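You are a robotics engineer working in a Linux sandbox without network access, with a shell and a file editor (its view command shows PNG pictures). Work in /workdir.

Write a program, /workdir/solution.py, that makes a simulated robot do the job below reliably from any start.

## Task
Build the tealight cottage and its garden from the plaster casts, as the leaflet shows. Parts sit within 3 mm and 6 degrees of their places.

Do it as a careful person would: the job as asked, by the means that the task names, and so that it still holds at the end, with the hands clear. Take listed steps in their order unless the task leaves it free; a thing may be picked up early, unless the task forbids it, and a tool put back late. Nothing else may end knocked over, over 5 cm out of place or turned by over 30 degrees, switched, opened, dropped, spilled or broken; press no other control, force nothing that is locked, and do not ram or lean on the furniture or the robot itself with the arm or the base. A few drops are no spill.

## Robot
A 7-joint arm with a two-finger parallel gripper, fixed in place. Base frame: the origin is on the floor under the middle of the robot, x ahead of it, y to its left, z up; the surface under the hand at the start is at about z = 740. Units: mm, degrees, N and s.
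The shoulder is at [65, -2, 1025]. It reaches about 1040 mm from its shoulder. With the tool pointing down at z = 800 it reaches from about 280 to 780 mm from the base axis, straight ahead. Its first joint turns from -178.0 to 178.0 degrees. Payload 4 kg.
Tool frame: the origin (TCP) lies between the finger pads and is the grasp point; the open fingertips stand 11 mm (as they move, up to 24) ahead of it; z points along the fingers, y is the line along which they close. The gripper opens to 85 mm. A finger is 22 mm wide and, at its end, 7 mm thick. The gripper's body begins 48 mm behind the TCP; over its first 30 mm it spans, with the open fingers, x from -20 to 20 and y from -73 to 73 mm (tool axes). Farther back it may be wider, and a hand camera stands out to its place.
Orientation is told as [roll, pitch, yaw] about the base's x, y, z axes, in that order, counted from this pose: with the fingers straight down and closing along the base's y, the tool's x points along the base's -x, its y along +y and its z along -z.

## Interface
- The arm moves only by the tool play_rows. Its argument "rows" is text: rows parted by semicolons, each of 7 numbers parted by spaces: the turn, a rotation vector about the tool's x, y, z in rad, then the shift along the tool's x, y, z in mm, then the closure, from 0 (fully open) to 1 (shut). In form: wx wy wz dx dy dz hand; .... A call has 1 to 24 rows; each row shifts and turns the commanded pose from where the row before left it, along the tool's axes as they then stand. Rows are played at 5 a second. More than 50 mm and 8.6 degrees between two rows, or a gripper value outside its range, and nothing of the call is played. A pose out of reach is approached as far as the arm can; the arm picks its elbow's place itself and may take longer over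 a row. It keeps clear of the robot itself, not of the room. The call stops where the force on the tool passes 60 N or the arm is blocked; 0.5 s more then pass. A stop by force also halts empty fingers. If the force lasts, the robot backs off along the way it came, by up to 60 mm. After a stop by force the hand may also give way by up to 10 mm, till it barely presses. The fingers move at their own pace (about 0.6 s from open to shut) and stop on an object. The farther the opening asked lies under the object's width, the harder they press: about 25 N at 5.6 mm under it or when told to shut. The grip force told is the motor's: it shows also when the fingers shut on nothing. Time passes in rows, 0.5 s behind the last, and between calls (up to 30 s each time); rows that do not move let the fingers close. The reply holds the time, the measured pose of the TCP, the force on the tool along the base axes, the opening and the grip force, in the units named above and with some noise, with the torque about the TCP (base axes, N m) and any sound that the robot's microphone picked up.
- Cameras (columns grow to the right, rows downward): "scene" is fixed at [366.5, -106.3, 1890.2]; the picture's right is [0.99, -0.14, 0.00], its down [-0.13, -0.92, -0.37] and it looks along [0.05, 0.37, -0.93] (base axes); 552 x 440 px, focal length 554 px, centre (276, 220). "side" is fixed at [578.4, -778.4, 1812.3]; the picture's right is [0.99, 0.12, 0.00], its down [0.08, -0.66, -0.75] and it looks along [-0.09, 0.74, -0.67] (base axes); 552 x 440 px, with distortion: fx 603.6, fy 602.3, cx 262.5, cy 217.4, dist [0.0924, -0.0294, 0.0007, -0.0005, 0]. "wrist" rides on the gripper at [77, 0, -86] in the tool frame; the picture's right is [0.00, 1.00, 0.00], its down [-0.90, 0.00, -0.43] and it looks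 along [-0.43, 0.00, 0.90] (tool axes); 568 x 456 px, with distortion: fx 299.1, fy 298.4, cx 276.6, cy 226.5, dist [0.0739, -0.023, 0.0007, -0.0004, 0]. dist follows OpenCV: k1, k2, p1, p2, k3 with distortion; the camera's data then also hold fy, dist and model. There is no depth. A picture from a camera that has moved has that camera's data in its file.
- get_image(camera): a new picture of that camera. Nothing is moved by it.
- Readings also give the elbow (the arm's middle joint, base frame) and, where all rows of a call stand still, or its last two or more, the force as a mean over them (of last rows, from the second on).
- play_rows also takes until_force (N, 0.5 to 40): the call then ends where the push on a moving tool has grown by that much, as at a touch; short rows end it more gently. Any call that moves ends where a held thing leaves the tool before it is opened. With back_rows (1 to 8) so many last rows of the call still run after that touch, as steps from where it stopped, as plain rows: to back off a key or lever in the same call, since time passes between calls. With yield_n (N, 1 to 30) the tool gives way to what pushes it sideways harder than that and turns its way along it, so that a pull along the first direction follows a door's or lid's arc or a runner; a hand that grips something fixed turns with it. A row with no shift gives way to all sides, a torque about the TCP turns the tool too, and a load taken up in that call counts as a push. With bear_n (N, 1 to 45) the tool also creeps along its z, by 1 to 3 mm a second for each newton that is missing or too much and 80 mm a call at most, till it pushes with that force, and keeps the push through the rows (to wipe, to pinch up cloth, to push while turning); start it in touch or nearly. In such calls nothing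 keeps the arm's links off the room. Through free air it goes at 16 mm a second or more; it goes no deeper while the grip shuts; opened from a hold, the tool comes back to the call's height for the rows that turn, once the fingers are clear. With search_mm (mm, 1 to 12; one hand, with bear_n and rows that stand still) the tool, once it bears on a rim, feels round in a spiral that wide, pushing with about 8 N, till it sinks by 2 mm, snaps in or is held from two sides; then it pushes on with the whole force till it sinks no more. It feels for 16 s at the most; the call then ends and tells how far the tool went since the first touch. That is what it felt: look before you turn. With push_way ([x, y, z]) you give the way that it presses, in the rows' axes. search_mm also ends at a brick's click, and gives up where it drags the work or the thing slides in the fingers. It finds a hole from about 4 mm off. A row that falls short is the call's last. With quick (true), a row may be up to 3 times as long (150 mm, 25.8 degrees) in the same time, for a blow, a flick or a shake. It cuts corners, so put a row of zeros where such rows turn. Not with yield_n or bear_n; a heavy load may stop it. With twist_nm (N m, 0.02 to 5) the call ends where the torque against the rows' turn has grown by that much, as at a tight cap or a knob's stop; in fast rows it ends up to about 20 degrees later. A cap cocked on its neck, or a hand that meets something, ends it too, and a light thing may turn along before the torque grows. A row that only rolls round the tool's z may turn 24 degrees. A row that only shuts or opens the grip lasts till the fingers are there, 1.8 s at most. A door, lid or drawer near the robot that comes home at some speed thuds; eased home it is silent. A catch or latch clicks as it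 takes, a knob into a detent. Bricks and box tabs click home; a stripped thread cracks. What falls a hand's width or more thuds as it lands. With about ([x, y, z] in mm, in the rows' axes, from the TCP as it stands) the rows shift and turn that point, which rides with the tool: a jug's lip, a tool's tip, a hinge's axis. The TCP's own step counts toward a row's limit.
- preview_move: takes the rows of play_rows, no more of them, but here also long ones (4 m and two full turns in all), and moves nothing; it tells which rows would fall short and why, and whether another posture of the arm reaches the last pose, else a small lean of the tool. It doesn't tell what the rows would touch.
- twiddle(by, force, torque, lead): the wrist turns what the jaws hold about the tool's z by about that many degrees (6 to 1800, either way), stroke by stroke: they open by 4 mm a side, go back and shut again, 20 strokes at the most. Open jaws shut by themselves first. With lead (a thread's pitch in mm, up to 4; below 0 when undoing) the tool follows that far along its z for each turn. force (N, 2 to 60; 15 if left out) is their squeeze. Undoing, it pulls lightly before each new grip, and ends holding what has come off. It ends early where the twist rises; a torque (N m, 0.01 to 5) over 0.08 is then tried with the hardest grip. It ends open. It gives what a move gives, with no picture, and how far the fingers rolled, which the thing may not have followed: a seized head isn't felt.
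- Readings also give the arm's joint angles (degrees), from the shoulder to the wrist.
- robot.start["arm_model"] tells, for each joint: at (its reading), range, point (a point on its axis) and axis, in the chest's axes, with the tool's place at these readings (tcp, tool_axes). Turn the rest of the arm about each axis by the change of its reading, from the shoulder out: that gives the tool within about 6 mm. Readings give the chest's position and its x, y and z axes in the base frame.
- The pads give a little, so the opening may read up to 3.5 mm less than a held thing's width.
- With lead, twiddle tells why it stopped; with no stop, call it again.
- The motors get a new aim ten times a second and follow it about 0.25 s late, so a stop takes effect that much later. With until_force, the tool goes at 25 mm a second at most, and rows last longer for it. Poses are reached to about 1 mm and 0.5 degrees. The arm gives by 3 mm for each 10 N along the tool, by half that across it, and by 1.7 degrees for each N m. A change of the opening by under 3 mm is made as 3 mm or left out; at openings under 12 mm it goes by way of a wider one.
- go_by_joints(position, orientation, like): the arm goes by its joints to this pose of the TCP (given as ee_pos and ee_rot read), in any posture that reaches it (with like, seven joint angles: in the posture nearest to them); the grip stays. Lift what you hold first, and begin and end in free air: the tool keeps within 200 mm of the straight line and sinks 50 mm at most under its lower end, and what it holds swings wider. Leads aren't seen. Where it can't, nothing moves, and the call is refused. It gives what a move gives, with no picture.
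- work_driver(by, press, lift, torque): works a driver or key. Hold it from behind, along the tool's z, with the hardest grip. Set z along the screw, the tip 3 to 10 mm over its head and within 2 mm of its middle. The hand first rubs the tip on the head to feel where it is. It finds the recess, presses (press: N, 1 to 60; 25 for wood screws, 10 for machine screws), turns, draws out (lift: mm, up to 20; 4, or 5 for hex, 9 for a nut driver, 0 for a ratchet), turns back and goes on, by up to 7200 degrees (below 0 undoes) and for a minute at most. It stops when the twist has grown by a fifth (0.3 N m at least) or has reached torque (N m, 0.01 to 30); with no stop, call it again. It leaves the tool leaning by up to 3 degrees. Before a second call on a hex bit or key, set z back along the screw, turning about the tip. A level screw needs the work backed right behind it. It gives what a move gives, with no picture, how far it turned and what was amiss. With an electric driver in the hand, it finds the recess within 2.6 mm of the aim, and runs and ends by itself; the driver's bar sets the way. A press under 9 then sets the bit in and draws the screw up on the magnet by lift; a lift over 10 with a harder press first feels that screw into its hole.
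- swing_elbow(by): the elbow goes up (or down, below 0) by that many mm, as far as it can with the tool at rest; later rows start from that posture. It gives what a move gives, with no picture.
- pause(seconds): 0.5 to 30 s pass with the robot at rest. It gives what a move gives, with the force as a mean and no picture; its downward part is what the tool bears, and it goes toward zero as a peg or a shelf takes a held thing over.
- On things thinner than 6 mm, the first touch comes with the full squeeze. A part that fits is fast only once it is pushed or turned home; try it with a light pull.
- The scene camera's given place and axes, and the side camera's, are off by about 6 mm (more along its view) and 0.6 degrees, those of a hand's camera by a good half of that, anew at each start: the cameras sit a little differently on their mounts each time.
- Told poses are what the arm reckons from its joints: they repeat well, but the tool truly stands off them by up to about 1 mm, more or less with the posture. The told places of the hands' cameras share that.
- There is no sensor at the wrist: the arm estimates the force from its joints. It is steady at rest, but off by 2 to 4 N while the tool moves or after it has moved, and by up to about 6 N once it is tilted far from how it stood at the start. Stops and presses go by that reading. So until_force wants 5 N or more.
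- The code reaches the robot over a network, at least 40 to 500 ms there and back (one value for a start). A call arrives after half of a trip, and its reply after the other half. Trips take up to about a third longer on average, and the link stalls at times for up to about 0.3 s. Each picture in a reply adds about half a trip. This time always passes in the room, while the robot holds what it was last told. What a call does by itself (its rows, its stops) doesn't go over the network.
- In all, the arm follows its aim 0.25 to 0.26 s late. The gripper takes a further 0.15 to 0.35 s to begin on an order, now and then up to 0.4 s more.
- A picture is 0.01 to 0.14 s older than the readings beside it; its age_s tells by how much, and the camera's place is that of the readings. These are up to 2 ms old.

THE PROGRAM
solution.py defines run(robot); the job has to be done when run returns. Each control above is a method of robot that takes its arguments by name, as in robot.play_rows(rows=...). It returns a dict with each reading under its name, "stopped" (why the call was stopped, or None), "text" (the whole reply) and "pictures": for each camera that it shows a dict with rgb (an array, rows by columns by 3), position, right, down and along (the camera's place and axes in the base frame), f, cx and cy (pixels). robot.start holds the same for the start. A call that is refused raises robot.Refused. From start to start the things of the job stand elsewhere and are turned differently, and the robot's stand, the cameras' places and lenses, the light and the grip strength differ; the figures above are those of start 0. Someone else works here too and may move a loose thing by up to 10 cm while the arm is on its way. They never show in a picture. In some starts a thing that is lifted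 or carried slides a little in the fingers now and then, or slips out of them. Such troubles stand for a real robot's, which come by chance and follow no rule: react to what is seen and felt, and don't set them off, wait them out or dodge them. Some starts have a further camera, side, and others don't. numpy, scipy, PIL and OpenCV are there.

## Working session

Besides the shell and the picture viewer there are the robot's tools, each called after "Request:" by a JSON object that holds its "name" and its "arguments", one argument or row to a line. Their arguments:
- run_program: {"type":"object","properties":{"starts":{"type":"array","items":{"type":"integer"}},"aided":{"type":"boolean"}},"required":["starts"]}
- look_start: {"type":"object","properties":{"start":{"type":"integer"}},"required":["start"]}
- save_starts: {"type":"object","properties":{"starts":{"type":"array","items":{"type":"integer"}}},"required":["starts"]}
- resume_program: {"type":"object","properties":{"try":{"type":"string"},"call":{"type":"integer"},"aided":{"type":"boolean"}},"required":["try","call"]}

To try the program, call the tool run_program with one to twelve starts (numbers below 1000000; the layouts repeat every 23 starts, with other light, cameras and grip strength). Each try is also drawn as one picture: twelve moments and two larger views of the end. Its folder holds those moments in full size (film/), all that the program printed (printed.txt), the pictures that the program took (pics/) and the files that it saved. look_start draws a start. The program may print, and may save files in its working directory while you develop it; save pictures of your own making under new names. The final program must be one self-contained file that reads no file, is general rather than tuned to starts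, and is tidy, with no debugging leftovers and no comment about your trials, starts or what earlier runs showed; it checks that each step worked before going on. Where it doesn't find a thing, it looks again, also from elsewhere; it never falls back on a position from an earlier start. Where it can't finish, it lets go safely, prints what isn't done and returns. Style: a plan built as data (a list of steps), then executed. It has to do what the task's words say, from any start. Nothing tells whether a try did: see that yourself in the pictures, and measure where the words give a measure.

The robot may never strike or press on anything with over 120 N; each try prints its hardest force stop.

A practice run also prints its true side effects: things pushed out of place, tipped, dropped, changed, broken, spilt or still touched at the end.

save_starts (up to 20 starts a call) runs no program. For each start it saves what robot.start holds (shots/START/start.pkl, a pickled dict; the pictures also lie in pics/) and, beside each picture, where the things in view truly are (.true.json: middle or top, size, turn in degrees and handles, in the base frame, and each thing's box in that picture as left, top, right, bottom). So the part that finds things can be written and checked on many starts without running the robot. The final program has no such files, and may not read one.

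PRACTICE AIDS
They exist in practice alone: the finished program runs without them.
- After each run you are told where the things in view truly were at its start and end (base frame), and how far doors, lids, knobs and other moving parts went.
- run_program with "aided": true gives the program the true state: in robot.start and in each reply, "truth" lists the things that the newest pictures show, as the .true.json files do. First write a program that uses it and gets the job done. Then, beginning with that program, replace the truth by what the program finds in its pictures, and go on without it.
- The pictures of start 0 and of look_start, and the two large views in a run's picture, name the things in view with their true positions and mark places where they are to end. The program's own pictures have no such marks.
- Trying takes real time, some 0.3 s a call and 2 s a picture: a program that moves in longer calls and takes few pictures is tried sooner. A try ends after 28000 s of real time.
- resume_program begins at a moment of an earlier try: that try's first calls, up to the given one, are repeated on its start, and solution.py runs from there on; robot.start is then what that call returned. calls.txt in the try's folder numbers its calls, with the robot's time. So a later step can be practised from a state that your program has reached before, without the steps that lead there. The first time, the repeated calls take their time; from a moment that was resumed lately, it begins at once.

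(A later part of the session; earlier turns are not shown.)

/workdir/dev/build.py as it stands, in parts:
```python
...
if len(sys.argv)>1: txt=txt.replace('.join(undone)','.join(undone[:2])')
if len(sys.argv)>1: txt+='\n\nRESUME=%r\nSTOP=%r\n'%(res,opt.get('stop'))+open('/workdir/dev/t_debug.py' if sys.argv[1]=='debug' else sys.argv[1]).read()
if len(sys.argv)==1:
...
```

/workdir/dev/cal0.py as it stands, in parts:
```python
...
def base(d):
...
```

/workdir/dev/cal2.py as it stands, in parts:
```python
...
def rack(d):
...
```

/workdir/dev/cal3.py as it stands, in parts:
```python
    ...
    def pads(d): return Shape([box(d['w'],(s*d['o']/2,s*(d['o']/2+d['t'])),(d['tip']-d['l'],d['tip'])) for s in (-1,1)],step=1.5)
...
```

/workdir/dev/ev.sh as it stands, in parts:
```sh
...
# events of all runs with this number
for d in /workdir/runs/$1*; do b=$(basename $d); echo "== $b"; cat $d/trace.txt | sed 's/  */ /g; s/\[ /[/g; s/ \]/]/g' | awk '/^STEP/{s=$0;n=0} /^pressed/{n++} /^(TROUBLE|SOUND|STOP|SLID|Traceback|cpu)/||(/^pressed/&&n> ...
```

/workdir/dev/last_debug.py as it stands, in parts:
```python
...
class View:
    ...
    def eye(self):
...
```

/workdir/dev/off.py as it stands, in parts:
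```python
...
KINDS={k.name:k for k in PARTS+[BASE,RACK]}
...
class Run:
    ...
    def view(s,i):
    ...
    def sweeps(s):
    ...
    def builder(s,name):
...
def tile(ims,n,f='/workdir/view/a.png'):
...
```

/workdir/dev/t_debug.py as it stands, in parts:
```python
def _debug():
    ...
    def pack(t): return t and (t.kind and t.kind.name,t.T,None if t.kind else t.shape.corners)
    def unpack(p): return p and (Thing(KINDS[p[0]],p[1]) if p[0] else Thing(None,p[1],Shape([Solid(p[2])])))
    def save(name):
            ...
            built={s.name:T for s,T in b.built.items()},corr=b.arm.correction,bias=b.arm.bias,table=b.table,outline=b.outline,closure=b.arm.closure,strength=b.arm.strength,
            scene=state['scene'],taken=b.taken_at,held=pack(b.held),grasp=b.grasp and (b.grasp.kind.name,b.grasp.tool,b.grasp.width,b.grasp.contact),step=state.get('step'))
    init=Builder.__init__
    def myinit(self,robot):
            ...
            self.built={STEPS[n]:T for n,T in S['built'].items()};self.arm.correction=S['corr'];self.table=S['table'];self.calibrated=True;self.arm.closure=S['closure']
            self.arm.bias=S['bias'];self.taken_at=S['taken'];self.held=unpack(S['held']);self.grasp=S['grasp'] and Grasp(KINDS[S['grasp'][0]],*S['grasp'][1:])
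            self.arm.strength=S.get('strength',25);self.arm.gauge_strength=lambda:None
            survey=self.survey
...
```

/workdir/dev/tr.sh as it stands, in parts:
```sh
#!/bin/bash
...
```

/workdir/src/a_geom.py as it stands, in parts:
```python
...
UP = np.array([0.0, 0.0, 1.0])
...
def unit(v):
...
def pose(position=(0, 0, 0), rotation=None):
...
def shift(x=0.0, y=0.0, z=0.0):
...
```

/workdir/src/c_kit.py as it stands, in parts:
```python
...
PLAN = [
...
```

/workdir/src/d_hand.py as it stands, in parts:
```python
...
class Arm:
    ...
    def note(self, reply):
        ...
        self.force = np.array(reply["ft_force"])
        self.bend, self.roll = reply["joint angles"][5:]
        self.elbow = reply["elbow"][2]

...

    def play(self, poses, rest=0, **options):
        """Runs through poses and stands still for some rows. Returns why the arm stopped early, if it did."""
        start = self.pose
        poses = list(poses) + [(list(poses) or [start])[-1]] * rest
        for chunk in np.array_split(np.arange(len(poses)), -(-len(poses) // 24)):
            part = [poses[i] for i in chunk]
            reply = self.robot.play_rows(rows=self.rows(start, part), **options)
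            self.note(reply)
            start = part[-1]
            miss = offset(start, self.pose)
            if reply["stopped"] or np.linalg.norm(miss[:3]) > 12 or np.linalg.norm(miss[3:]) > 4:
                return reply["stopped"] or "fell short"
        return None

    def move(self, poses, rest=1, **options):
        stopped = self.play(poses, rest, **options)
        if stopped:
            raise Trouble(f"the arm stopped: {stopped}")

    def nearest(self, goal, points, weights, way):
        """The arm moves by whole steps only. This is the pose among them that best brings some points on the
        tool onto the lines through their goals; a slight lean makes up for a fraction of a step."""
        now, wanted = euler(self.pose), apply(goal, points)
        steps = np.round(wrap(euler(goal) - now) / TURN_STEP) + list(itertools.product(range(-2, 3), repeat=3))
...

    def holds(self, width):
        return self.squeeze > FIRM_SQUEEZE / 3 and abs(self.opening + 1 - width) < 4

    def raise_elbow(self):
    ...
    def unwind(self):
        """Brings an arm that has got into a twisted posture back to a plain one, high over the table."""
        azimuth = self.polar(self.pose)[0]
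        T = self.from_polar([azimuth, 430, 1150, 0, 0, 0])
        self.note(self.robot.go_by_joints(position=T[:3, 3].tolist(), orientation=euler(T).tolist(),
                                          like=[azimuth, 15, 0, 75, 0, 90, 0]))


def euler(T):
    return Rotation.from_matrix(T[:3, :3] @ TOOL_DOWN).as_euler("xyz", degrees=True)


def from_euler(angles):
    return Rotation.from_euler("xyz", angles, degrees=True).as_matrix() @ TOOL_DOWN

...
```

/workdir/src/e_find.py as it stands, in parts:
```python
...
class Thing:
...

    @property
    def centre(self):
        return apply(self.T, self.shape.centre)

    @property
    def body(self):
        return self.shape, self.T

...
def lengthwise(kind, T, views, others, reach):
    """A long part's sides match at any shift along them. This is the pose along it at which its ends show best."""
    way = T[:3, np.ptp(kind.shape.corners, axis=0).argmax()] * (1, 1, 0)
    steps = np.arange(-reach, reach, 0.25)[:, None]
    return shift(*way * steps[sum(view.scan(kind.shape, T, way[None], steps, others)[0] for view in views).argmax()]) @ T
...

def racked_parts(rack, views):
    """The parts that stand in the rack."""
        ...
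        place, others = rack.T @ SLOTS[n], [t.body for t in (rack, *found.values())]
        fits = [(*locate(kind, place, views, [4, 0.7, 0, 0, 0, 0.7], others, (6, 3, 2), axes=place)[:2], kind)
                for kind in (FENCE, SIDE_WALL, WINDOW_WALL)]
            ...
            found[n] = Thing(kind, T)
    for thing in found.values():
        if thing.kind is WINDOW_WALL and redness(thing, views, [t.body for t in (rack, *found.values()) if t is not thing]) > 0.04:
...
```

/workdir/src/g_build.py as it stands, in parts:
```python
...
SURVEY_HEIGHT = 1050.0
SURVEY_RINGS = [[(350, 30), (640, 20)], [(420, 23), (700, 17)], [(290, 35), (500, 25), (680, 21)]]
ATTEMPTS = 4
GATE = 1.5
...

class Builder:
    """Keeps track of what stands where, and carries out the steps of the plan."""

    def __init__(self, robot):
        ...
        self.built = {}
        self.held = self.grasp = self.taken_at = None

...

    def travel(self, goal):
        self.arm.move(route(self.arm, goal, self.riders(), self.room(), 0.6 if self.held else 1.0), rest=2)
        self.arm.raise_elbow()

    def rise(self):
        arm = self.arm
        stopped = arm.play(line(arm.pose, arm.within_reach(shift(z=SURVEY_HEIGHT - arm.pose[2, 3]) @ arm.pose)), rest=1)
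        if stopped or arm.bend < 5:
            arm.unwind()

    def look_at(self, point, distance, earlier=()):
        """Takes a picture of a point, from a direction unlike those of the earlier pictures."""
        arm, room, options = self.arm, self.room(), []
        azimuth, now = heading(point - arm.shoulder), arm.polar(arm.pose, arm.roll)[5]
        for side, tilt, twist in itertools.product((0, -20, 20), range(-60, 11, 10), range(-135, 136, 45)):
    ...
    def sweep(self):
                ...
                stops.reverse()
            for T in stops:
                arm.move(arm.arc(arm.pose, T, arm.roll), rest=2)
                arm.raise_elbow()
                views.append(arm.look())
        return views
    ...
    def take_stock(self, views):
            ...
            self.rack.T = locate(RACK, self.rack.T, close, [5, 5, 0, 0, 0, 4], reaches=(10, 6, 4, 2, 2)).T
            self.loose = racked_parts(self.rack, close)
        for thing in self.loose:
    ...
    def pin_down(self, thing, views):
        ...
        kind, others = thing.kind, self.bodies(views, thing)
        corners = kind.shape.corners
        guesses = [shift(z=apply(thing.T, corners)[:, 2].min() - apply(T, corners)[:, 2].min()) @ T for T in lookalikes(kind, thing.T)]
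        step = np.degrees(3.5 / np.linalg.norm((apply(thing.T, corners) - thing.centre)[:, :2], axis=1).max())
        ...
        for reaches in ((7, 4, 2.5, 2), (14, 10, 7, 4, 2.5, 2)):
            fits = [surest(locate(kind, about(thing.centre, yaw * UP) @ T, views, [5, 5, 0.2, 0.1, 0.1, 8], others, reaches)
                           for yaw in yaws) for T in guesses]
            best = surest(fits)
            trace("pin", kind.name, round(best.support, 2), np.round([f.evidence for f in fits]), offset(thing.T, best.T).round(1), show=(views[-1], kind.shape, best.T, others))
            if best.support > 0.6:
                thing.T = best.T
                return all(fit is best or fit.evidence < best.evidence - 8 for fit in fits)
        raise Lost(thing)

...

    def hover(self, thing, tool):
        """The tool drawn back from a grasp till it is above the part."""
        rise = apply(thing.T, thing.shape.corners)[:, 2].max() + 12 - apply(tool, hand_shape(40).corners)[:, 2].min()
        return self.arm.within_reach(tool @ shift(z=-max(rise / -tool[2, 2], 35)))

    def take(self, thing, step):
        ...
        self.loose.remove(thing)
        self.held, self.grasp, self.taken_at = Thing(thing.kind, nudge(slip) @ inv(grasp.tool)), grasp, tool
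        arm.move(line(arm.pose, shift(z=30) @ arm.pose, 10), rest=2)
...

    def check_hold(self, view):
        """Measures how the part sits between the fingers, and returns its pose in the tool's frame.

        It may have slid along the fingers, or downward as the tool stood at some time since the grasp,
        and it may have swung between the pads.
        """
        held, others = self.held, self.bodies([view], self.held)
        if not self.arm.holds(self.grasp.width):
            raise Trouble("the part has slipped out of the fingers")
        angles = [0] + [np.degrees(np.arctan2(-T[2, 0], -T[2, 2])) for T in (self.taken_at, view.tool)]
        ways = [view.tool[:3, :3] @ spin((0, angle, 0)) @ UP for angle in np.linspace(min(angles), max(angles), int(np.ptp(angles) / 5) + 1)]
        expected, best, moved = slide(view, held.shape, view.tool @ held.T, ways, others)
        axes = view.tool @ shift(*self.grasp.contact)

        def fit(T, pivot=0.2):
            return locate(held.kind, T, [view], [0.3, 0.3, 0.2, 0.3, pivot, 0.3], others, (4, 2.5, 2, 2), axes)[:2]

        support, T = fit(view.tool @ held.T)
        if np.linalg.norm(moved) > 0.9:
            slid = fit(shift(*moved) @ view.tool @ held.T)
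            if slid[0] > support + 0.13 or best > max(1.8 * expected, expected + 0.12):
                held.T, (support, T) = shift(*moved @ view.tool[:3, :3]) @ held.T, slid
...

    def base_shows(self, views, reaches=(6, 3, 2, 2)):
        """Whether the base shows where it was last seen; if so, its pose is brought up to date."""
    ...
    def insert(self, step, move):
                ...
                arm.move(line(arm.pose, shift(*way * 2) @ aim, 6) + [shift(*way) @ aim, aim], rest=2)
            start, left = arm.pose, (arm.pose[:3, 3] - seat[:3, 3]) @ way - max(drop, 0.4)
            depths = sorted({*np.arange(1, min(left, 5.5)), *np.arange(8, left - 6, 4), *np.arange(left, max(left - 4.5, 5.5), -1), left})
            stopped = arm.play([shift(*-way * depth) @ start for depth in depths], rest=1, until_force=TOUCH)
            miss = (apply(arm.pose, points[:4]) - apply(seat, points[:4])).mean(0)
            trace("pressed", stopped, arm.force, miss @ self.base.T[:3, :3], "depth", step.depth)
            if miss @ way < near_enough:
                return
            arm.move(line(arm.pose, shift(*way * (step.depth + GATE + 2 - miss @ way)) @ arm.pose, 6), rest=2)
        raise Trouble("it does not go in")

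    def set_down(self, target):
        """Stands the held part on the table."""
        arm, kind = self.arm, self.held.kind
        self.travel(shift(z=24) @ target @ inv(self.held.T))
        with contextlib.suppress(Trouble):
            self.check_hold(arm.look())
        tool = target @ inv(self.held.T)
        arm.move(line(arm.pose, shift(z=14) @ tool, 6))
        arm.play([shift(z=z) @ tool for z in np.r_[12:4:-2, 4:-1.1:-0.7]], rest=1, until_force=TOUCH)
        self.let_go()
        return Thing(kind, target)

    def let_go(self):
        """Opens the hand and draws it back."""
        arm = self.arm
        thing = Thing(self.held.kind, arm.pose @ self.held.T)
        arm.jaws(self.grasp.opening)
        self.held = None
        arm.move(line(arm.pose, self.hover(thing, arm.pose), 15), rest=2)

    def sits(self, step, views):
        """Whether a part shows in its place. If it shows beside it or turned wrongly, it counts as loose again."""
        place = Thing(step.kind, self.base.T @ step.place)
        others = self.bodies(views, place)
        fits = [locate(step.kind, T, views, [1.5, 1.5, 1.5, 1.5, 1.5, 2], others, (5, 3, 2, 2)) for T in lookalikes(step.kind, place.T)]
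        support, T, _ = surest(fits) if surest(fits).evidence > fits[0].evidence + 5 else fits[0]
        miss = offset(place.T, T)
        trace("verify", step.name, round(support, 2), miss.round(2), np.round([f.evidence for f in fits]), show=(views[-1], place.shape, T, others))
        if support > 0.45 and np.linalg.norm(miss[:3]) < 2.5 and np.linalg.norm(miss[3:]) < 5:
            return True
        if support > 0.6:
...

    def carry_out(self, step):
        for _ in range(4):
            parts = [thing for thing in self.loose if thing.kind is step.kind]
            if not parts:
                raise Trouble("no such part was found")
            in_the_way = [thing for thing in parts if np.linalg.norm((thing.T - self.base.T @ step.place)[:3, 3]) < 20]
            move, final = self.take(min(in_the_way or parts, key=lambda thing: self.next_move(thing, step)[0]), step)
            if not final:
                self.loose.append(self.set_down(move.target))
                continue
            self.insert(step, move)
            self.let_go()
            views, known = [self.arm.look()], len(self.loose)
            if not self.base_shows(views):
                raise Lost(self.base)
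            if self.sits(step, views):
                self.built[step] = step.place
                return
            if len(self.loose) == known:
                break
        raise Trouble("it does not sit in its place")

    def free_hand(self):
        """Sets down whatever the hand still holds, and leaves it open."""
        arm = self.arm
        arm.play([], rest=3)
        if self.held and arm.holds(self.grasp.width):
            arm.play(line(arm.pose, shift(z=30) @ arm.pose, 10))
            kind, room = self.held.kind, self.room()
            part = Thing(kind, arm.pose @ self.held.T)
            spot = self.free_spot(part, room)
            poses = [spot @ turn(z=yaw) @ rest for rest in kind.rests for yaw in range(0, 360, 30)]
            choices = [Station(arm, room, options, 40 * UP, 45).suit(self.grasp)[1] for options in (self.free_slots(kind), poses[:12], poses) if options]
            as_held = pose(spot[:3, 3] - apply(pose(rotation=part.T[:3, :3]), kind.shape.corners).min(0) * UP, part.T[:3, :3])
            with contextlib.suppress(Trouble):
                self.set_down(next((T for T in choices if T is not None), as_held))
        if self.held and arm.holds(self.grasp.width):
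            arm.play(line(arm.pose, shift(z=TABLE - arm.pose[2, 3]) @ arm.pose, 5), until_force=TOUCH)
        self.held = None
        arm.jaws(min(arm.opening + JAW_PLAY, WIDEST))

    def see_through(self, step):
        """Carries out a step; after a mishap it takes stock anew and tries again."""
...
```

```bash
cd /workdir && cat > dev/ed.py <<'E'
def sub(f,a,b):
    f='/workdir/src/'+f;s=open(f).read();assert s.count(a)==1,(f,s.count(a),a[:60]);open(f,'w').write(s.replace(a,b))
def cut(f,a,z,b):
    f='/workdir/src/'+f;s=open(f).read();i=s.index(a);j=s.index(z,i+1);open(f,'w').write(s[:i]+b+s[j:])
E
python3 - <<'E'
exec(open('/workdir/dev/ed.py').read())
G='g_build.py';H='d_hand.py';F='e_find.py'
sub(G,'[(290, 35), (500, 25), (680, 21)]]\nATTEMPTS = 4','[(380, 26), (540, 22), (680, 19)]]\nATTEMPTS = 6')
sub(G,"self.held = self.grasp = self.taken_at = None","self.held = None")
sub(G,'''class Builder:
''','''class Held(Thing):
    """A part in the hand. Its pose is in the tool's frame; `was` is the part as it stood before."""

    def __init__(self, was, grasp, T, taken_at):
        super().__init__(was.kind, T)
        self.was, self.grasp, self.first, self.taken_at = was, grasp, T, taken_at

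    @property
    def steady(self):
        """Whether it has neither slid far nor swung between the pads."""
        contact = shift(*self.grasp.contact)
        moved = offset(contact, self.T @ inv(self.first) @ contact)
        return np.linalg.norm(moved[:3]) < 9 and abs(moved[4]) < 2.7


class Unsteady(Trouble):
    """The part is still in the hand, but has to be grasped anew."""


class Builder:
''')
cut(G,'    def travel(','    def look_at(','''    def travel(self, goal):
        if self.arm.twisted:
            self.rise()
        self.arm.move(route(self.arm, goal, self.riders(), self.room(), 0.6 if self.held else 1.0), rest=2)
        self.arm.raise_elbow()

    def rise(self):
        arm = self.arm
        arm.raise_elbow()
        stopped = arm.play(line(arm.pose, arm.within_reach(shift(z=SURVEY_HEIGHT - arm.pose[2, 3]) @ arm.pose)), rest=1)
        if stopped or arm.twisted:
            arm.unwind()

''')
sub(G,'''            for T in stops:
''','''            for T in stops:
                if arm.twisted:
                    arm.unwind()
''')
sub(G,'''            best = surest(fits)
''','''            best = surest(fits)
            clear = all(fit is best or fit.evidence < best.evidence - 8 for fit in fits)
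            other = locate(kind, lengthwise(kind, best.T, views, others, 2 * reaches[0]), views, sigmas, others, (3, 2, 2))
            best = other if other.support > best.support + 0.08 else best
''')
sub(G,"views, [5, 5, 0.2, 0.1, 0.1, 8], others, reaches)\n                           for yaw in yaws) for T in guesses]","views, sigmas, others, reaches) for yaw in yaws) for T in guesses]")
sub(G,"        corners = kind.shape.corners\n        guesses","        corners, sigmas = kind.shape.corners, [5, 5, 0.2, 0.1, 0.1, 8]\n        guesses")
sub(G,"return all(fit is best or fit.evidence < best.evidence - 8 for fit in fits)\n        raise","return clear and best.support > 0.68\n        raise")
sub(G,"self.held, self.grasp, self.taken_at = Thing(thing.kind, nudge(slip) @ inv(grasp.tool)), grasp, tool","self.held = Held(thing, grasp, nudge(slip) @ inv(grasp.tool), arm.pose)")
cut(G,'    def check_hold(','    def base_shows(','''    def check_hold(self, view):
        """Measures how the part sits between the fingers, and returns its pose in the tool's frame."""
        held, others, readings = self.held, self.bodies([view], self.held), []
        if not self.arm.carries:
            raise Trouble("the part has slipped out of the fingers")
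        downs = [0] + [np.degrees(np.arctan2(-T[2, 0], -T[2, 2])) for T in (held.taken_at, view.tool)]
        for doubt, (merit, slip) in zip((0, 0.14, 0.27), slips(view, held.shape, held.T, held.grasp.contact, downs, others)):
            support, T, _ = locate(held.kind, view.tool @ slip @ held.T, [view], [0.3, 0.3, 0.2, 0.3, 0.2, 0.3], others,
                                   (4, 2.5, 2, 2), view.tool @ shift(*held.grasp.contact))
            readings.append((merit + support - doubt, support, slip, T))
            if readings[-1][0] > 1.1:
                break
        merit, support, slip, T = max(readings, key=lambda reading: reading[0])
        trace("hold" if np.allclose(slip, np.eye(4)) else "hold SLID", round(support, 2), np.round([r[0] for r in readings], 2), offset(np.eye(4), slip)[::2].round(1), offset(view.tool @ slip @ held.T, T), show=(view, held.shape, T, others))
        if support > 0.38:
            held.T = slip @ held.T
            if held.steady and self.arm.holds(held.grasp.width):
                return inv(view.tool) @ T
        raise Unsteady("it has shifted in the fingers")

''')
cut(G,'            start, left = arm.pose','    def sits(','''            start, left = arm.pose, (arm.pose[:3, 3] - seat[:3, 3]) @ way - max(drop, 0.4)
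            depths = sorted({*np.arange(1, min(left, 5.5)), *np.arange(8, left - 6, 4), *np.arange(left, max(left - 4.5, 5.5), -1), left})
            stopped = arm.play([shift(*-way * depth) @ start for depth in depths], rest=1, until_force=TOUCH)
            miss = (apply(arm.pose, points[:4]) - apply(seat, points[:4])).mean(0)
            trace("pressed", stopped, arm.force, miss @ self.base.T[:3, :3], "depth", step.depth)
            if attempt and miss @ way > max(near_enough, step.depth - 4):
                stopped = arm.play([], rest=2, bear_n=TOUCH, search_mm=2, push_way=(-way @ arm.pose[:3, :3]).tolist())
                miss = (apply(arm.pose, points[:4]) - apply(seat, points[:4])).mean(0)
                trace("felt", stopped, arm.force, miss @ self.base.T[:3, :3], "depth", step.depth)
            if miss @ way < near_enough:
                return
            arm.move(line(arm.pose, shift(*way * (step.depth + GATE + 2 - miss @ way)) @ arm.pose, 6), rest=2)
        raise Trouble("it does not go in")

    def set_down(self, target):
        """Stands the held part on the table or in a slot of the rack."""
        arm, kind = self.arm, self.held.kind
        self.travel(shift(z=28) @ target @ inv(self.held.T))
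        with contextlib.suppress(Unsteady):
            self.check_hold(arm.look())
        for aside in (0, 1, -1, 0) if kind in RACKED else (0,):
            tool = target @ shift(y=aside) @ inv(self.held.T)
            arm.move(line(arm.pose, shift(z=26) @ tool, 6))
            arm.play([shift(z=z) @ tool for z in np.r_[24:4:-2, 4:-2.5:-0.7]], rest=1, until_force=TOUCH)
            trace("down", (arm.pose - tool)[:3, 3], arm.force)
            if arm.pose[2, 3] < tool[2, 3] + 7:
                break
        self.let_go()
        return Thing(kind, target)

    def put_back(self):
        """Sets the held part down where it was taken, or else wherever the hand has room."""
        arm, held, room = self.arm, self.held, self.room()
        kind, part = held.kind, Thing(held.kind, arm.pose @ held.T)
        grasp = Grasp(kind, inv(held.T), held.grasp.width, held.grasp.contact)

        def suiting(poses):
            return Station(arm, room, poses, 40 * UP, 45).suit(grasp)[1] if poses else None

        origin = held.taken_at @ held.first
        if np.linalg.norm((origin - self.base.T)[:2, 3]) > BASE.shape.radius and suiting([origin]) is not None:
            self.set_down(origin)
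            return held.was
        spot = self.free_spot(part, room)
        poses = [spot @ turn(z=yaw) @ rest for rest in kind.rests for yaw in range(0, 360, 30)]
        as_held = pose(spot[:3, 3] - apply(pose(rotation=part.T[:3, :3]), kind.shape.corners).min(0) * UP, part.T[:3, :3])
        return self.set_down(next((T for T in map(suiting, (self.free_slots(kind), poses[:12], poses)) if T is not None), as_held))

    def let_go(self):
        """Opens the hand and draws it back."""
        arm = self.arm
        thing = Thing(self.held.kind, arm.pose @ self.held.T)
        arm.jaws(self.held.grasp.opening)
        self.held = None
        arm.move(line(arm.pose, self.hover(thing, arm.pose, 70), 15), rest=2)

''')
sub(G,'def hover(self, thing, tool):','def hover(self, thing, tool, farthest=120):')
sub(G,'-max(rise / -tool[2, 2], 35)','-np.clip(rise / -tool[2, 2], 35, farthest)')
cut(G,'    def carry_out(','    def see_through(','''    def carry_out(self, step):
        for _ in range(6):
            parts = [thing for thing in self.loose if thing.kind is step.kind]
            if not parts:
                raise Trouble("no such part was found")
            in_the_way = [thing for thing in parts if np.linalg.norm((thing.T - self.base.T @ step.place)[:3, 3]) < 20]
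            try:
                move, final = self.take(min(in_the_way or parts, key=lambda thing: self.next_move(thing, step)[0]), step)
                if not final:
                    self.loose.append(self.set_down(move.target))
                    continue
                self.insert(step, move)
            except Unsteady as trouble:
                print(f"{step.name}: {trouble}.")
                trace("UNSTEADY")
                self.loose.append(self.put_back())
                continue
            self.let_go()
            views, known = [self.arm.look()], len(self.loose)
            if not self.base_shows(views):
                raise Lost(self.base)
            if self.sits(step, views):
                self.built[step] = step.place
                return
            if len(self.loose) == known:
                break
        raise Trouble("it does not sit in its place")

    def free_hand(self):
        """Sets down whatever the hand still holds, and leaves it open."""
        arm = self.arm
        arm.play([], rest=3)
        if self.held and arm.carries:
            arm.play(line(arm.pose, shift(z=30) @ arm.pose, 10))
            with contextlib.suppress(Trouble):
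                self.put_back()
        if self.held and arm.carries:
            arm.play(line(arm.pose, shift(z=TABLE - arm.pose[2, 3]) @ arm.pose, 5), until_force=TOUCH)
        self.held = None
        arm.jaws(min(arm.opening + JAW_PLAY, WIDEST))

''')
# arm
sub(H,'self.bend, self.roll = reply["joint angles"][5:]','''_, upright, swivel, _, _, bend, self.roll = reply["joint angles"]
        self.twisted = upright < -30 or abs(swivel) > 70 or bend < 5''')
cut(H,'    def play(','    def move(','''    def play(self, poses, rest=0, **options):
        """Runs through poses and stands still for some rows. Returns why the arm stopped early, if it did."""
        start = self.pose
        poses = list(poses) + [(list(poses) or [start])[-1]] * rest
        for chunk in np.array_split(np.arange(len(poses)), -(-len(poses) // 24)):
            part = [poses[i] for i in chunk]
            reply = self.robot.play_rows(rows=self.rows(start, part), **options)
            self.note(reply)
            start = part[-1]
            if reply["stopped"]:
                return reply["stopped"]
            if not options and self.short_of(start):
                self.raise_elbow()
                self.note(self.robot.play_rows(rows=self.rows(self.pose, line(self.pose, start, 15)[:24])))
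                if self.short_of(start):
                    return "fell short"
        return None

    def short_of(self, goal):
        miss = offset(goal, self.pose)
        return np.linalg.norm(miss[:3]) > 12 or np.linalg.norm(miss[3:]) > 4

''')
sub(H,'''    def holds(self, width):
        return self.squeeze > FIRM_SQUEEZE / 3 and abs(self.opening + 1 - width) < 4
''','''    @property
    def carries(self):
        return self.squeeze > FIRM_SQUEEZE / 3 and self.opening > 2

    def holds(self, width):
        return self.carries and abs(self.opening + 1 - width) < 4
''')
cut(H,'        azimuth = self.polar(self.pose)[0]\n        T = self.from_polar([azimuth, 430','def euler','''        azimuth = self.polar(self.pose)[0]
        for radius in (480, 400, 560, 480):
            T = self.from_polar([azimuth, radius, 1120, 0, 0, 0])
            with contextlib.suppress(self.robot.Refused):
                return self.note(self.robot.go_by_joints(position=T[:3, 3].tolist(), orientation=euler(T).tolist(),
                                                         like=[azimuth, 20, 0, 75, 0, 85, 0]))
            self.raise_elbow()
            self.play(self.arc(self.pose, T, self.roll)[:6], rest=1)
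        raise Trouble("the arm is stuck in its posture")


''')
cut(F,'        fits = [(*locate(kind, place, views, [4, 0.7','    for thing in found.values():','''        fits = [(locate(kind, T, views, [4, 0.7, 0, 0, 0, 0.7], others, (6, 3, 2), axes=place), kind)
                for kind in (FENCE, SIDE_WALL, WINDOW_WALL) for T in (place, lengthwise(kind, place, views, others, 45))]
        (support, T, _), kind = max(fits, key=lambda fit: fit[0].evidence)
        trace("slot", n, kind.name, np.round([f[0].support for f in fits], 2), np.round([f[0].evidence for f in fits]))
        if support > 0.55:
            found[n] = Thing(kind, T)
''')
f='/workdir/dev/t_debug.py';s=open(f).read()
s=s.replace("scene=state['scene'],taken=b.taken_at,held=pack(b.held),grasp=b.grasp and (b.grasp.kind.name,b.grasp.tool,b.grasp.width,b.grasp.contact),","scene=state['scene'],hold=b.held and (pack(b.held.was),(b.held.grasp.tool,b.held.grasp.width,b.held.grasp.contact),b.held.first,b.held.taken_at,b.held.T),")
s=s.replace(""";self.taken_at=S['taken'];self.held=unpack(S['held']);self.grasp=S['grasp'] and Grasp(KINDS[S['grasp'][0]],*S['grasp'][1:])
""","""
            h=S.get('hold') or S.get('held') and ((S['held'][0],S['taken']@S['held'][1],None),S['grasp'][1:],S['held'][1],S['taken'],S['held'][1])
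            if h: self.held=Held(unpack(h[0]),Grasp(KINDS[h[0][0]],*h[1]),h[2],h[3]);self.held.T=h[4]
""")
open(f,'w').write(s)
E
sed -i 's/\/^(TROUBLE|SOUND|STOP|SLID|Traceback|cpu)\//\/^(TROUBLE|SOUND|STOP|SLID|UNSTEADY|felt|Traceback|cpu)\/||\/hold SLID\//; s/substr(\$0,1,170)/substr($0,1,130)/; s/cat \$d\/trace.txt | sed/\/workdir\/dev\/tr.sh $b | sed/' dev/ev.sh; grep -n "self.grasp\|taken_at\|\.bend" src/*.py
cat > dev/x8.py <<'E'
exec(open('/workdir/dev/eps.py').read())
def trace(*w,show=None):
    if w[0]=='slot' and cnt.append(1) is None and len(cnt)>6: print(*w)
for r,name,k in [('028_start21','T1',1),('028_start22','T3',4),('028_start18','window wall',0),('028_start22','T2',2)]:
    R=Run(r);b=R.builder(name);sw=R.sweeps();print(r,[(g[0],g[-1]) for g in sw]);cnt=[]
    g=sw[min(k,len(sw)-1)];views=[R.view(i) for i in range(g[-1]+1+5*(k==0),g[-1]+4+5*(k==0))];t=time.time()
    print([(t.kind.name,offset(b.rack.T,t.T)[:2].round(1)) for t in racked_parts(b.rack,views)],time.time()-t)
E
python3 dev/x8.py
```

```text
src/g_build.py:14:    def __init__(self, was, grasp, T, taken_at):
src/g_build.py:16:        self.was, self.grasp, self.first, self.taken_at = was, grasp, T, taken_at
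src/g_build.py:21:        contact = shift(*self.grasp.contact)
src/g_build.py:309:        downs = [0] + [np.degrees(np.arctan2(-T[2, 0], -T[2, 2])) for T in (held.taken_at, view.tool)]
src/g_build.py:415:        origin = held.taken_at @ held.first
028_start21 [(0, 10), (78, 91), (95, 108), (112, 122), (126, 139), (143, 156), (160, 170), (174, 187), (191, 204), (208, 218)]
slot 0 window wall [0.25 0.29 0.9  0.9  0.71 0.92] [-51. -42.  94.  94.  78. 150.]
slot 1 window wall [0.31 0.41 0.75 0.75 0.91 0.91] [-31.  -8.  60.  60. 137. 137.]
slot 2 side wall [0.29 0.28 0.9  0.9  0.65 0.69] [-35. -34.  91.  91.  56.  67.]
slot 3 side wall [0.32 0.25 0.89 0.89 0.56 0.64] [-27. -42.  74.  74.  29.  45.]
slot 4 fence [0.85 0.85 0.39 0.39 0.3  0.31] [ 79.  79. -13. -13. -43. -41.]
slot 5 fence [0.84 0.84 0.37 0.37 0.33 0.31] [ 94.  94. -16. -16. -33. -39.]
[('window wall', array([  17.4, -100.4])), ('door wall', array([ -0.2, -59.9])), ('side wall', array([ -0.1, -19.8])), ('side wall', array([-0.2, 20.2])), ('fence', array([-0.1, 60. ])), ('fence', array([ -0.1, 100. ]))] 2.9055116176605225
028_start22 [(0, 10), (54, 66), (98, 112), (140, 150), (161, 173), (177, 191), (195, 205), (209, 221), (225, 239), (243, 253), (257, 269), (273, 287), (291, 301)]
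slot 0 window wall [0.28 0.29 0.55 0.55 0.59 0.75] [-43. -44.  16.  16.  33.  73.]
slot 1 window wall [0.28 0.33 0.77 0.77 0.96 0.96] [-40. -32.  68.  68. 149. 149.]
slot 2 fence [0.23 0.24 0.22 0.22 0.25 0.25] [-47. -46. -48. -48. -58. -57.]
slot 3 window wall [0.35 0.26 0.34 0.34 0.4  0.41] [-24. -49. -20. -20. -12.  -9.]
slot 4 fence [0.86 0.86 0.53 0.53 0.42 0.41] [ 80.  80.  16.  16.  -9. -12.]
slot 5 fence [0.86 0.86 0.38 0.38 0.32 0.31] [103. 103. -15. -15. -41. -45.]
[('window wall', array([-15.8, -99.3])), ('door wall', array([  0. , -59.9])), ('fence', array([-0. , 59.9])), ('fence', array([-0. , 99.9]))] 2.542652130126953
028_start18 [(0, 10)]
slot 0 window wall [0.34 0.29 0.79 0.79 0.98 0.98] [-30. -45.  79.  79. 160. 160.]
slot 1 window wall [0.41 0.38 0.76 0.76 0.93 0.93] [-10. -18.  70.  70. 155. 155.]
slot 2 side wall [0.42 0.4  0.94 0.94 0.55 0.63] [ -7. -13. 102. 102.  27.  54.]
slot 3 side wall [0.45 0.41 0.96 0.96 0.62 0.68] [ -0.  -8. 102. 102.  49.  67.]
slot 4 fence [0.9  0.9  0.49 0.49 0.43 0.47] [91. 91.  9.  9. -5.  5.]
slot 5 fence [0.88 0.88 0.25 0.25 0.21 0.29] [113. 113. -49. -49. -74. -55.]
[('window wall', array([ -0.1, -99.9])), ('door wall', array([ -0.1, -59.8])), ('side wall', array([ -0. , -19.8])), ('side wall', array([ 0.1, 20.1])), ('fence', array([ 0.1, 60. ])), ('fence', array([  0.1, 100. ]))] 2.846144914627075
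028_start22 [(0, 10), (54, 66), (98, 112), (140, 150), (161, 173), (177, 191), (195, 205), (209, 221), (225, 239), (243, 253), (257, 269), (273, 287), (291, 301)]
slot 0 side wall [0.3  0.26 0.37 0.37 0.38 0.38] [-39. -52. -14. -14. -17. -18.]
slot 1 window wall [0.37 0.35 0.71 0.71 0.9  0.9 ] [-18. -25.  55.  55. 128. 128.]
slot 2 window wall [0.38 0.3  0.7  0.7  0.6  0.69] [-17. -33.  47.  47.  39.  60.]
slot 3 side wall [0.4  0.35 0.9  0.9  0.63 0.68] [-11. -23.  84.  84.  46.  59.]
slot 4 fence [0.8  0.8  0.44 0.44 0.37 0.3 ] [ 68.  68.  -3.  -3. -23. -41.]
slot 5 fence [0.87 0.87 0.37 0.37 0.32 0.31] [106. 106. -18. -18. -39. -42.]
[('door wall', array([ -0.1, -60.2])), ('window wall', array([ 10.4, -19.7])), ('side wall', array([-0. , 19.8])), ('fence', array([-0.1, 59.8])), ('fence', array([-0.1, 99.7]))] 2.8025872707366943
```

```bash
cd /workdir && cat > dev/x9.py <<'E'
exec(open('/workdir/dev/eps.py').read())
R=Run('028_start22');b=R.builder('T3');ims=[]
for i in (113,114,115,174,175,176):
    v=R.view(i);P=v.project(apply(b.rack.T,[(x,y,z) for x in(-55,55) for y in (-122,40) for z in (0,65)]))
    im=np.clip((v.rgb[:,:,::-1]/255.)**0.7*255,0,255).astype('uint8');lo,hi=np.maximum(P.min(0),0).astype(int),P.max(0).astype(int)
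    im=im[lo[1]:hi[1],lo[0]:hi[0]];sc=440/max(im.shape[:2]);ims.append(cv2.resize(im,None,fx=sc,fy=sc,interpolation=cv2.INTER_CUBIC))
tile(ims,3)
E
python3 dev/x9.py
```

```text
(no output)
```

View /workdir/view/a.png

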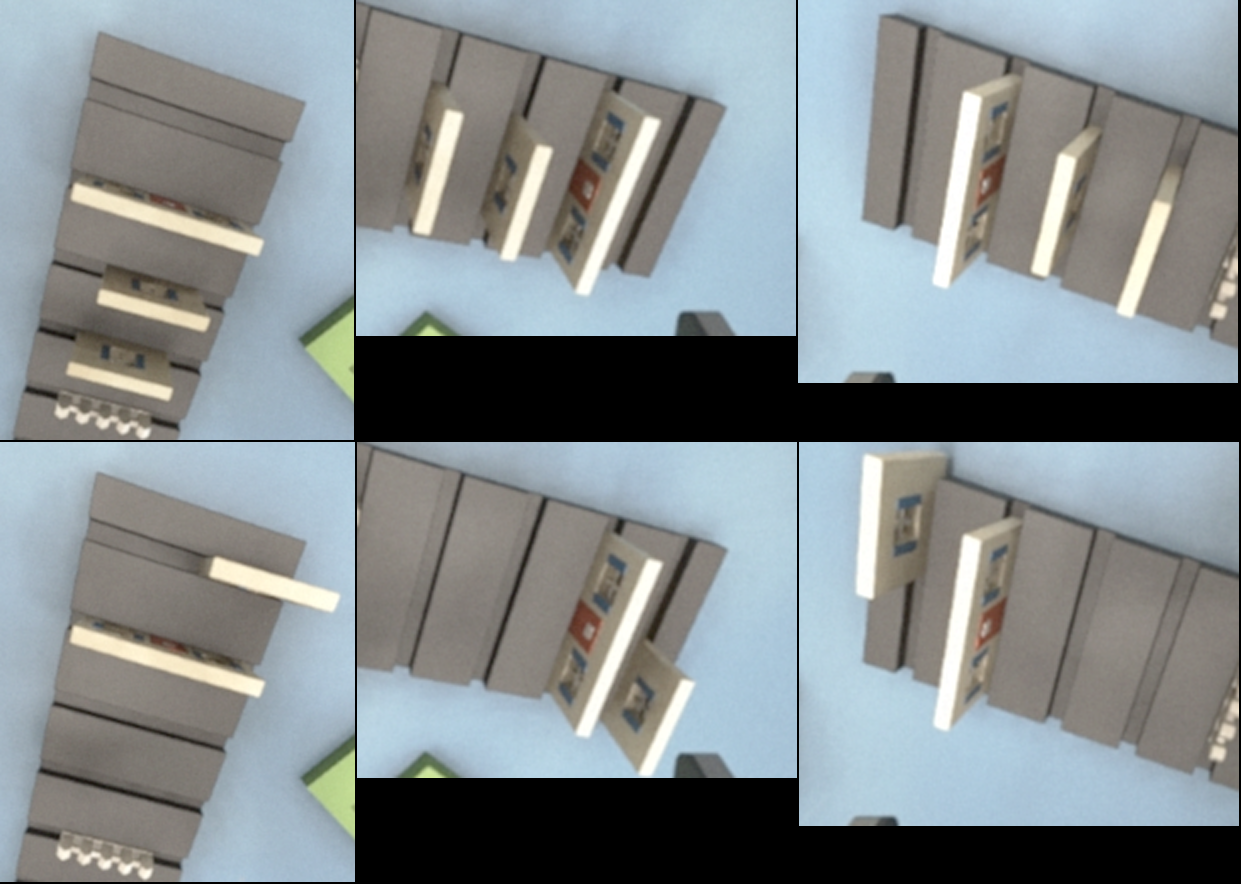

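```bash
cd /workdir && cat > dev/x10.py <<'E'
exec(open('/workdir/dev/eps.py').read())
R=Run('028_start22')
for name,vs,n in (('T2',(113,114,115),2),('T3',(174,175,176),0)):
    b=R.builder(name);views=[R.view(i) for i in vs];place=b.rack.T@SLOTS[n]
    others=[b.rack.body,(DOOR_WALL.shape,b.rack.T@SLOTS[1])]
    for kind in (SIDE_WALL,WINDOW_WALL):
        fits=[locate(kind,place@shift(x),views,[4,0.7,0,2,0,1],others,(6,3,2,2),axes=place) for x in range(-42,43,6)]
        f=surest(fits);print(name,kind.name,'%.2f %.0f'%(f.support,f.evidence),offset(place,f.T))
        steps=np.arange(-45,45,.25)[:,None]
        for c in (False,True):
            s=sum(v.scan(kind.shape,place,place[:3,:1].T,steps,others,c)[0] for v in views);print('   scan',c,steps[s.argmax()],s.max().round(1))
E
python3 dev/x10.py
```

```text
T2 side wall 0.91 91 [-5.43  0.07  0.   -0.12 -0.    0.43]
   scan False [-5.5] 3.1
   scan True [-5.75] 5.4
T2 window wall 0.69 63 [10.43  0.27 -0.   -0.05 -0.    0.43]
   scan False [10.25] 1.8
   scan True [10.25] 4.3
T3 side wall 0.92 115 [-31.64  -0.29   0.    -0.98   0.     0.73]
   scan False [-31.75] 5.5
   scan True [-31.75] 8.3
T3 window wall 0.80 107 [-15.68  -0.24   0.    -1.05   0.     0.56]
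   scan False [-15.75] 1.5
   scan True [-16.] 2.1
```

```bash
cd /workdir && python3 - <<'E'
exec(open('/workdir/dev/ed.py').read())
G='g_build.py';F='e_find.py'
sub(F,'''    way = T[:3, np.ptp(kind.shape.corners, axis=0).argmax()] * (1, 1, 0)
''','''    way = unit(max(T[:3, :3].T * np.ptp(kind.shape.corners, axis=0)[:, None] * (1, 1, 0), key=np.linalg.norm))
''')
cut(F,'def racked_parts','    for thing in found.values():','''def racked_parts(rack, views, wanted):
    """The parts of the wanted kinds that stand in the rack.

    The two long walls share one outline. A short wall fits onto one end of it, so it has to fit clearly better.
    """
    odds = {FENCE: 0.0, SIDE_WALL: 0.0, WINDOW_WALL: 0.05}
    kinds = [kind for kind in odds if kind in wanted or kind is WINDOW_WALL and DOOR_WALL in wanted]
    found = {}
    for n in list(range(len(SLOTS))) * 2:
        found.pop(n, None)
        place, others = rack.T @ SLOTS[n], [t.body for t in (rack, *found.values())]
        fits = [(locate(kind, T, views, [4, 0.7, 0, 1.5, 0, 0.7], others, (6, 3, 2, 2), axes=place), kind)
                for kind in kinds for T in (place, lengthwise(kind, place, views, others, 45))]
        (support, T, _), kind = max(fits, key=lambda fit: fit[0].support + odds[fit[1]])
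        trace("slot", n, kind.name, np.round([f[0].support for f in fits], 2), offset(place, T).round(1))
        if support > 0.6:
            found[n] = Thing(kind, T)
''')
sub(G,'racked_parts(self.rack, close)','racked_parts(self.rack, close, wanted)')
E
sed -i 's/racked_parts(b.rack,views)/racked_parts(b.rack,views,RACKED)/' dev/x8.py; python3 dev/x8.py | cut -c1-200 | grep -v '^028'
cat >> dev/t_debug.py <<'E'
if 'BIAS' in OPT:
    _sight=Builder.sight
    def _biased(self,step,turned):
        a=np.radians(137*PLAN.index(step));return shift(np.cos(a)*OPT['BIAS'],np.sin(a)*OPT['BIAS'],0)@_sight(self,step,turned)
    Builder.sight=_biased
E
sed -i "s/RESUME=%r\\\\nSTOP=%r\\\\n'%(res,opt.get('stop'))/RESUME=%r\\\\nSTOP=%r\\\\nOPT=%r\\\\n'%(res,opt.get('stop'),{k:eval(v) for k,v in opt.items() if k.isupper()})/" dev/build.py; grep -n RESUME dev/build.py; python3 dev/build.py debug BIAS=1.1 && python3 -c "import solution"
```

```text
slot 0 window wall [0.25 0.29 0.89 0.83 0.71 0.91] [17.5 -0.9  0.  -0.5 -0.  -0.1]
slot 1 window wall [0.33 0.38 0.79 0.82 0.95 0.95] [-0.  -0.4  0.  -0.6 -0.  -0. ]
slot 2 side wall [0.28 0.29 0.9  0.9  0.63 0.67] [-0.1  0.1  0.  -0.2 -0.  -0.2]
slot 3 side wall [0.31 0.27 0.84 0.84 0.63 0.64] [-0.2 -0.1  0.  -0.3 -0.   0.1]
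slot 4 fence [0.85 0.85 0.37 0.43 0.33 0.39] [-0.1  0.   0.   0.   0.   0.1]
slot 5 fence [0.84 0.84 0.42 0.35 0.36 0.35] [-0.1 -0.   0.   0.   0.  -0.1]
[('window wall', array([  17.5, -100.9])), ('door wall', array([ -0. , -60.4])), ('side wall', array([ -0.1, -19.9])), ('side wall', array([-0.2, 19.9])), ('fence', array([-0.1, 60. ])), ('fence', arr
slot 0 side wall [0.29 0.3  0.6  0.93 0.67 0.8 ] [-31.7  -0.3   0.   -0.9   0.    0.7]
slot 1 window wall [0.3  0.36 0.76 0.86 0.96 0.96] [ 0.1 -0.4  0.  -0.5  0.  -0. ]
slot 2 window wall [0.23 0.24 0.24 0.25 0.25 0.23] [ 0.3 -0.   0.   0.3 -0.  -0. ]
slot 3 window wall [0.35 0.26 0.41 0.4  0.44 0.45] [13.   0.4 -0.  -0.8  0.   0.4]
slot 4 fence [0.86 0.86 0.46 0.55 0.44 0.46] [-0.  -0.2  0.  -0.3  0.  -0. ]
slot 5 fence [0.86 0.86 0.38 0.4  0.32 0.31] [-0.  -0.1  0.  -0.1  0.   0.1]
[('side wall', array([ -31.7, -100.3])), ('door wall', array([  0.1, -60.4])), ('fence', array([-0. , 59.8])), ('fence', array([-0. , 99.9]))] 3.2419421672821045
slot 0 window wall [0.32 0.29 0.8  0.91 0.97 0.97] [-0.  -2.   0.  -2.1  0.   0. ]
slot 1 window wall [0.4  0.39 0.78 0.85 0.98 0.98] [-0.1 -0.3  0.  -0.5 -0.   0.1]
slot 2 side wall [0.4  0.4  0.95 0.95 0.57 0.64] [-0.   0.1  0.  -0.1  0.   0.1]
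slot 3 side wall [0.41 0.4  0.96 0.96 0.61 0.68] [ 0.1  0.   0.  -0.1  0.   0.1]
slot 4 fence [0.9  0.9  0.55 0.6  0.52 0.56] [ 0.1 -0.   0.  -0.2  0.   0. ]
slot 5 fence [0.88 0.88 0.39 0.39 0.27 0.3 ] [ 0.1  0.   0.  -0.  -0.   0. ]
[('window wall', array([  -0., -102.])), ('door wall', array([ -0.1, -60.3])), ('side wall', array([ -0. , -19.9])), ('side wall', array([ 0.1, 20. ])), ('fence', array([ 0.1, 60. ])), ('fence', array
slot 0 window wall [0.28 0.27 0.31 0.29 0.33 0.31] [-0.5  0.3  0.  -0.9 -0.  -0. ]
slot 1 window wall [0.41 0.34 0.76 0.84 0.95 0.95] [ 0.  -0.8  0.  -0.7 -0.  -0.1]
slot 2 side wall [0.33 0.32 0.7  0.91 0.6  0.69] [-5.5  0.1  0.  -0.1 -0.   0.4]
slot 3 side wall [0.39 0.35 0.91 0.91 0.63 0.68] [-0.   0.   0.   0.2  0.  -0. ]
slot 4 fence [0.81 0.81 0.51 0.52 0.43 0.45] [-0.1 -0.3  0.  -0.2 -0.  -0. ]
slot 5 fence [0.86 0.86 0.37 0.39 0.32 0.32] [-0.  -0.3  0.  -0.2 -0.   0. ]
[('door wall', array([  0. , -60.8])), ('side wall', array([ -5.5, -19.9])), ('side wall', array([-0., 20.])), ('fence', array([-0.1, 59.7])), ('fence', array([-0. , 99.7]))] 3.30204176902771
12:if len(sys.argv)>1: txt+='\n\nRESUME=%r\nSTOP=%r\nOPT=%r\n'%(res,opt.get('stop'),{k:eval(v) for k,v in opt.items() if k.isupper()})+open('/workdir/dev/t_debug.py' if sys.argv[1]=='debug' else sys.argv[1]).read()
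```

```bash
cd /workdir && python3 - <<'E'
exec(open('/workdir/dev/ed.py').read())
F='e_find.py'
cut(F,'        fits = [(locate(kind, T, views, [4, 0.7, 0, 1.5','        trace("slot"','''        fits = []
        for kind, tilt in itertools.product(kinds, (0, -11, 11)):
            middle = place @ about((0, 0, 5), (tilt, 0, 0))
            for T in [lengthwise(kind, middle, views, others, 45)] + [middle] * (tilt == 0):
                fit = locate(kind, T, views, [4, 0.7, 0, 2 * bool(tilt), 0, 0.7], others, (6, 3, 2), axes=place)
                fits.append((fit.support + odds[kind] - 0.1 * bool(tilt), Thing(kind, fit.T)))
        support, thing = max(fits, key=lambda fit: fit[0])
''')
cut(F,'        trace("slot"','    for thing in found.values():','''        trace("slot", n, thing.kind.name, np.round([f[0] for f in fits], 2), offset(place, thing.T).round(1))
        if support > 0.65:
            found[n] = thing
''')
sub(F,'The parts of the wanted kinds that stand in the rack.','The parts of the wanted kinds that stand or lean in the rack.')
E
python3 dev/x8.py | cut -c1-150 | grep -v '^028' | grep -v 'slot [145]'; python3 dev/build.py debug BIAS=1.1
```

```text
slot 0 window wall [0.29 0.25 0.19 0.18 0.84 0.9  0.18 0.4  0.97 0.76 0.2  0.45] [17.4 -0.4  0.   0.   0.  -0.2]
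slot 2 side wall [0.28 0.29 0.19 0.21 0.9  0.9  0.24 0.2  0.74 0.7  0.3  0.24] [-0.1  0.2  0.   0.   0.  -0.1]
slot 3 side wall [0.25 0.32 0.32 0.22 0.89 0.89 0.28 0.32 0.69 0.61 0.31 0.35] [-0.2  0.2  0.   0.   0.   0.1]
[('window wall', array([  17.4, -100.4])), ('door wall', array([ -0.2, -59.9])), ('side wall', array([ -0.1, -19.8])), ('side wall', array([-0.2, 20.2
slot 0 side wall [0.29 0.28 0.21 0.2  0.91 0.55 0.36 0.16 0.8  0.64 0.3  0.14] [-31.7   0.5   0.    0.    0.    0.3]
slot 2 window wall [0.24 0.23 0.2  0.14 0.24 0.22 0.33 0.24 0.3  0.3  0.31 0.35] [13.5  0.9  0.1 13.   0.   0.1]
slot 3 window wall [0.26 0.35 0.13 0.14 0.39 0.34 0.34 0.13 0.46 0.45 0.4  0.26] [13.   1.1  0.   0.   0.   0.5]
[('side wall', array([-31.7, -99.5])), ('door wall', array([  0. , -59.9])), ('fence', array([-0. , 59.9])), ('fence', array([-0. , 99.9]))] 6.0288741
slot 0 window wall [0.29 0.34 0.25 0.23 0.91 0.79 0.34 0.41 1.03 1.03 0.37 0.48] [-0.1  0.1  0.   0.   0.   0. ]
slot 2 side wall [0.4  0.42 0.3  0.24 0.94 0.94 0.32 0.26 0.68 0.6  0.3  0.25] [-0.   0.2  0.   0.   0.   0.1]
slot 3 side wall [0.41 0.45 0.31 0.19 0.96 0.96 0.44 0.41 0.73 0.67 0.38 0.32] [0.1 0.1 0.  0.  0.  0.1]
[('window wall', array([ -0.1, -99.9])), ('door wall', array([ -0.1, -59.8])), ('side wall', array([ -0. , -19.8])), ('side wall', array([ 0.1, 20.1])
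slot 0 window wall [0.26 0.3  0.2  0.17 0.34 0.37 0.21 0.15 0.43 0.43 0.32 0.2 ] [-0.5  1.2  0.   0.   0.   0.1]
slot 2 side wall [0.3  0.38 0.28 0.19 0.9  0.7  0.53 0.28 0.74 0.65 0.47 0.23] [-5.5  0.2  0.   0.   0.   0.4]
slot 3 side wall [0.35 0.4  0.2  0.21 0.9  0.9  0.44 0.4  0.73 0.68 0.32 0.37] [-0.  -0.2  0.   0.   0.  -0. ]
[('door wall', array([ -0.1, -60.2])), ('side wall', array([ -5.5, -19.8])), ('side wall', array([-0. , 19.8])), ('fence', array([-0.1, 59.8])), ('fen
```

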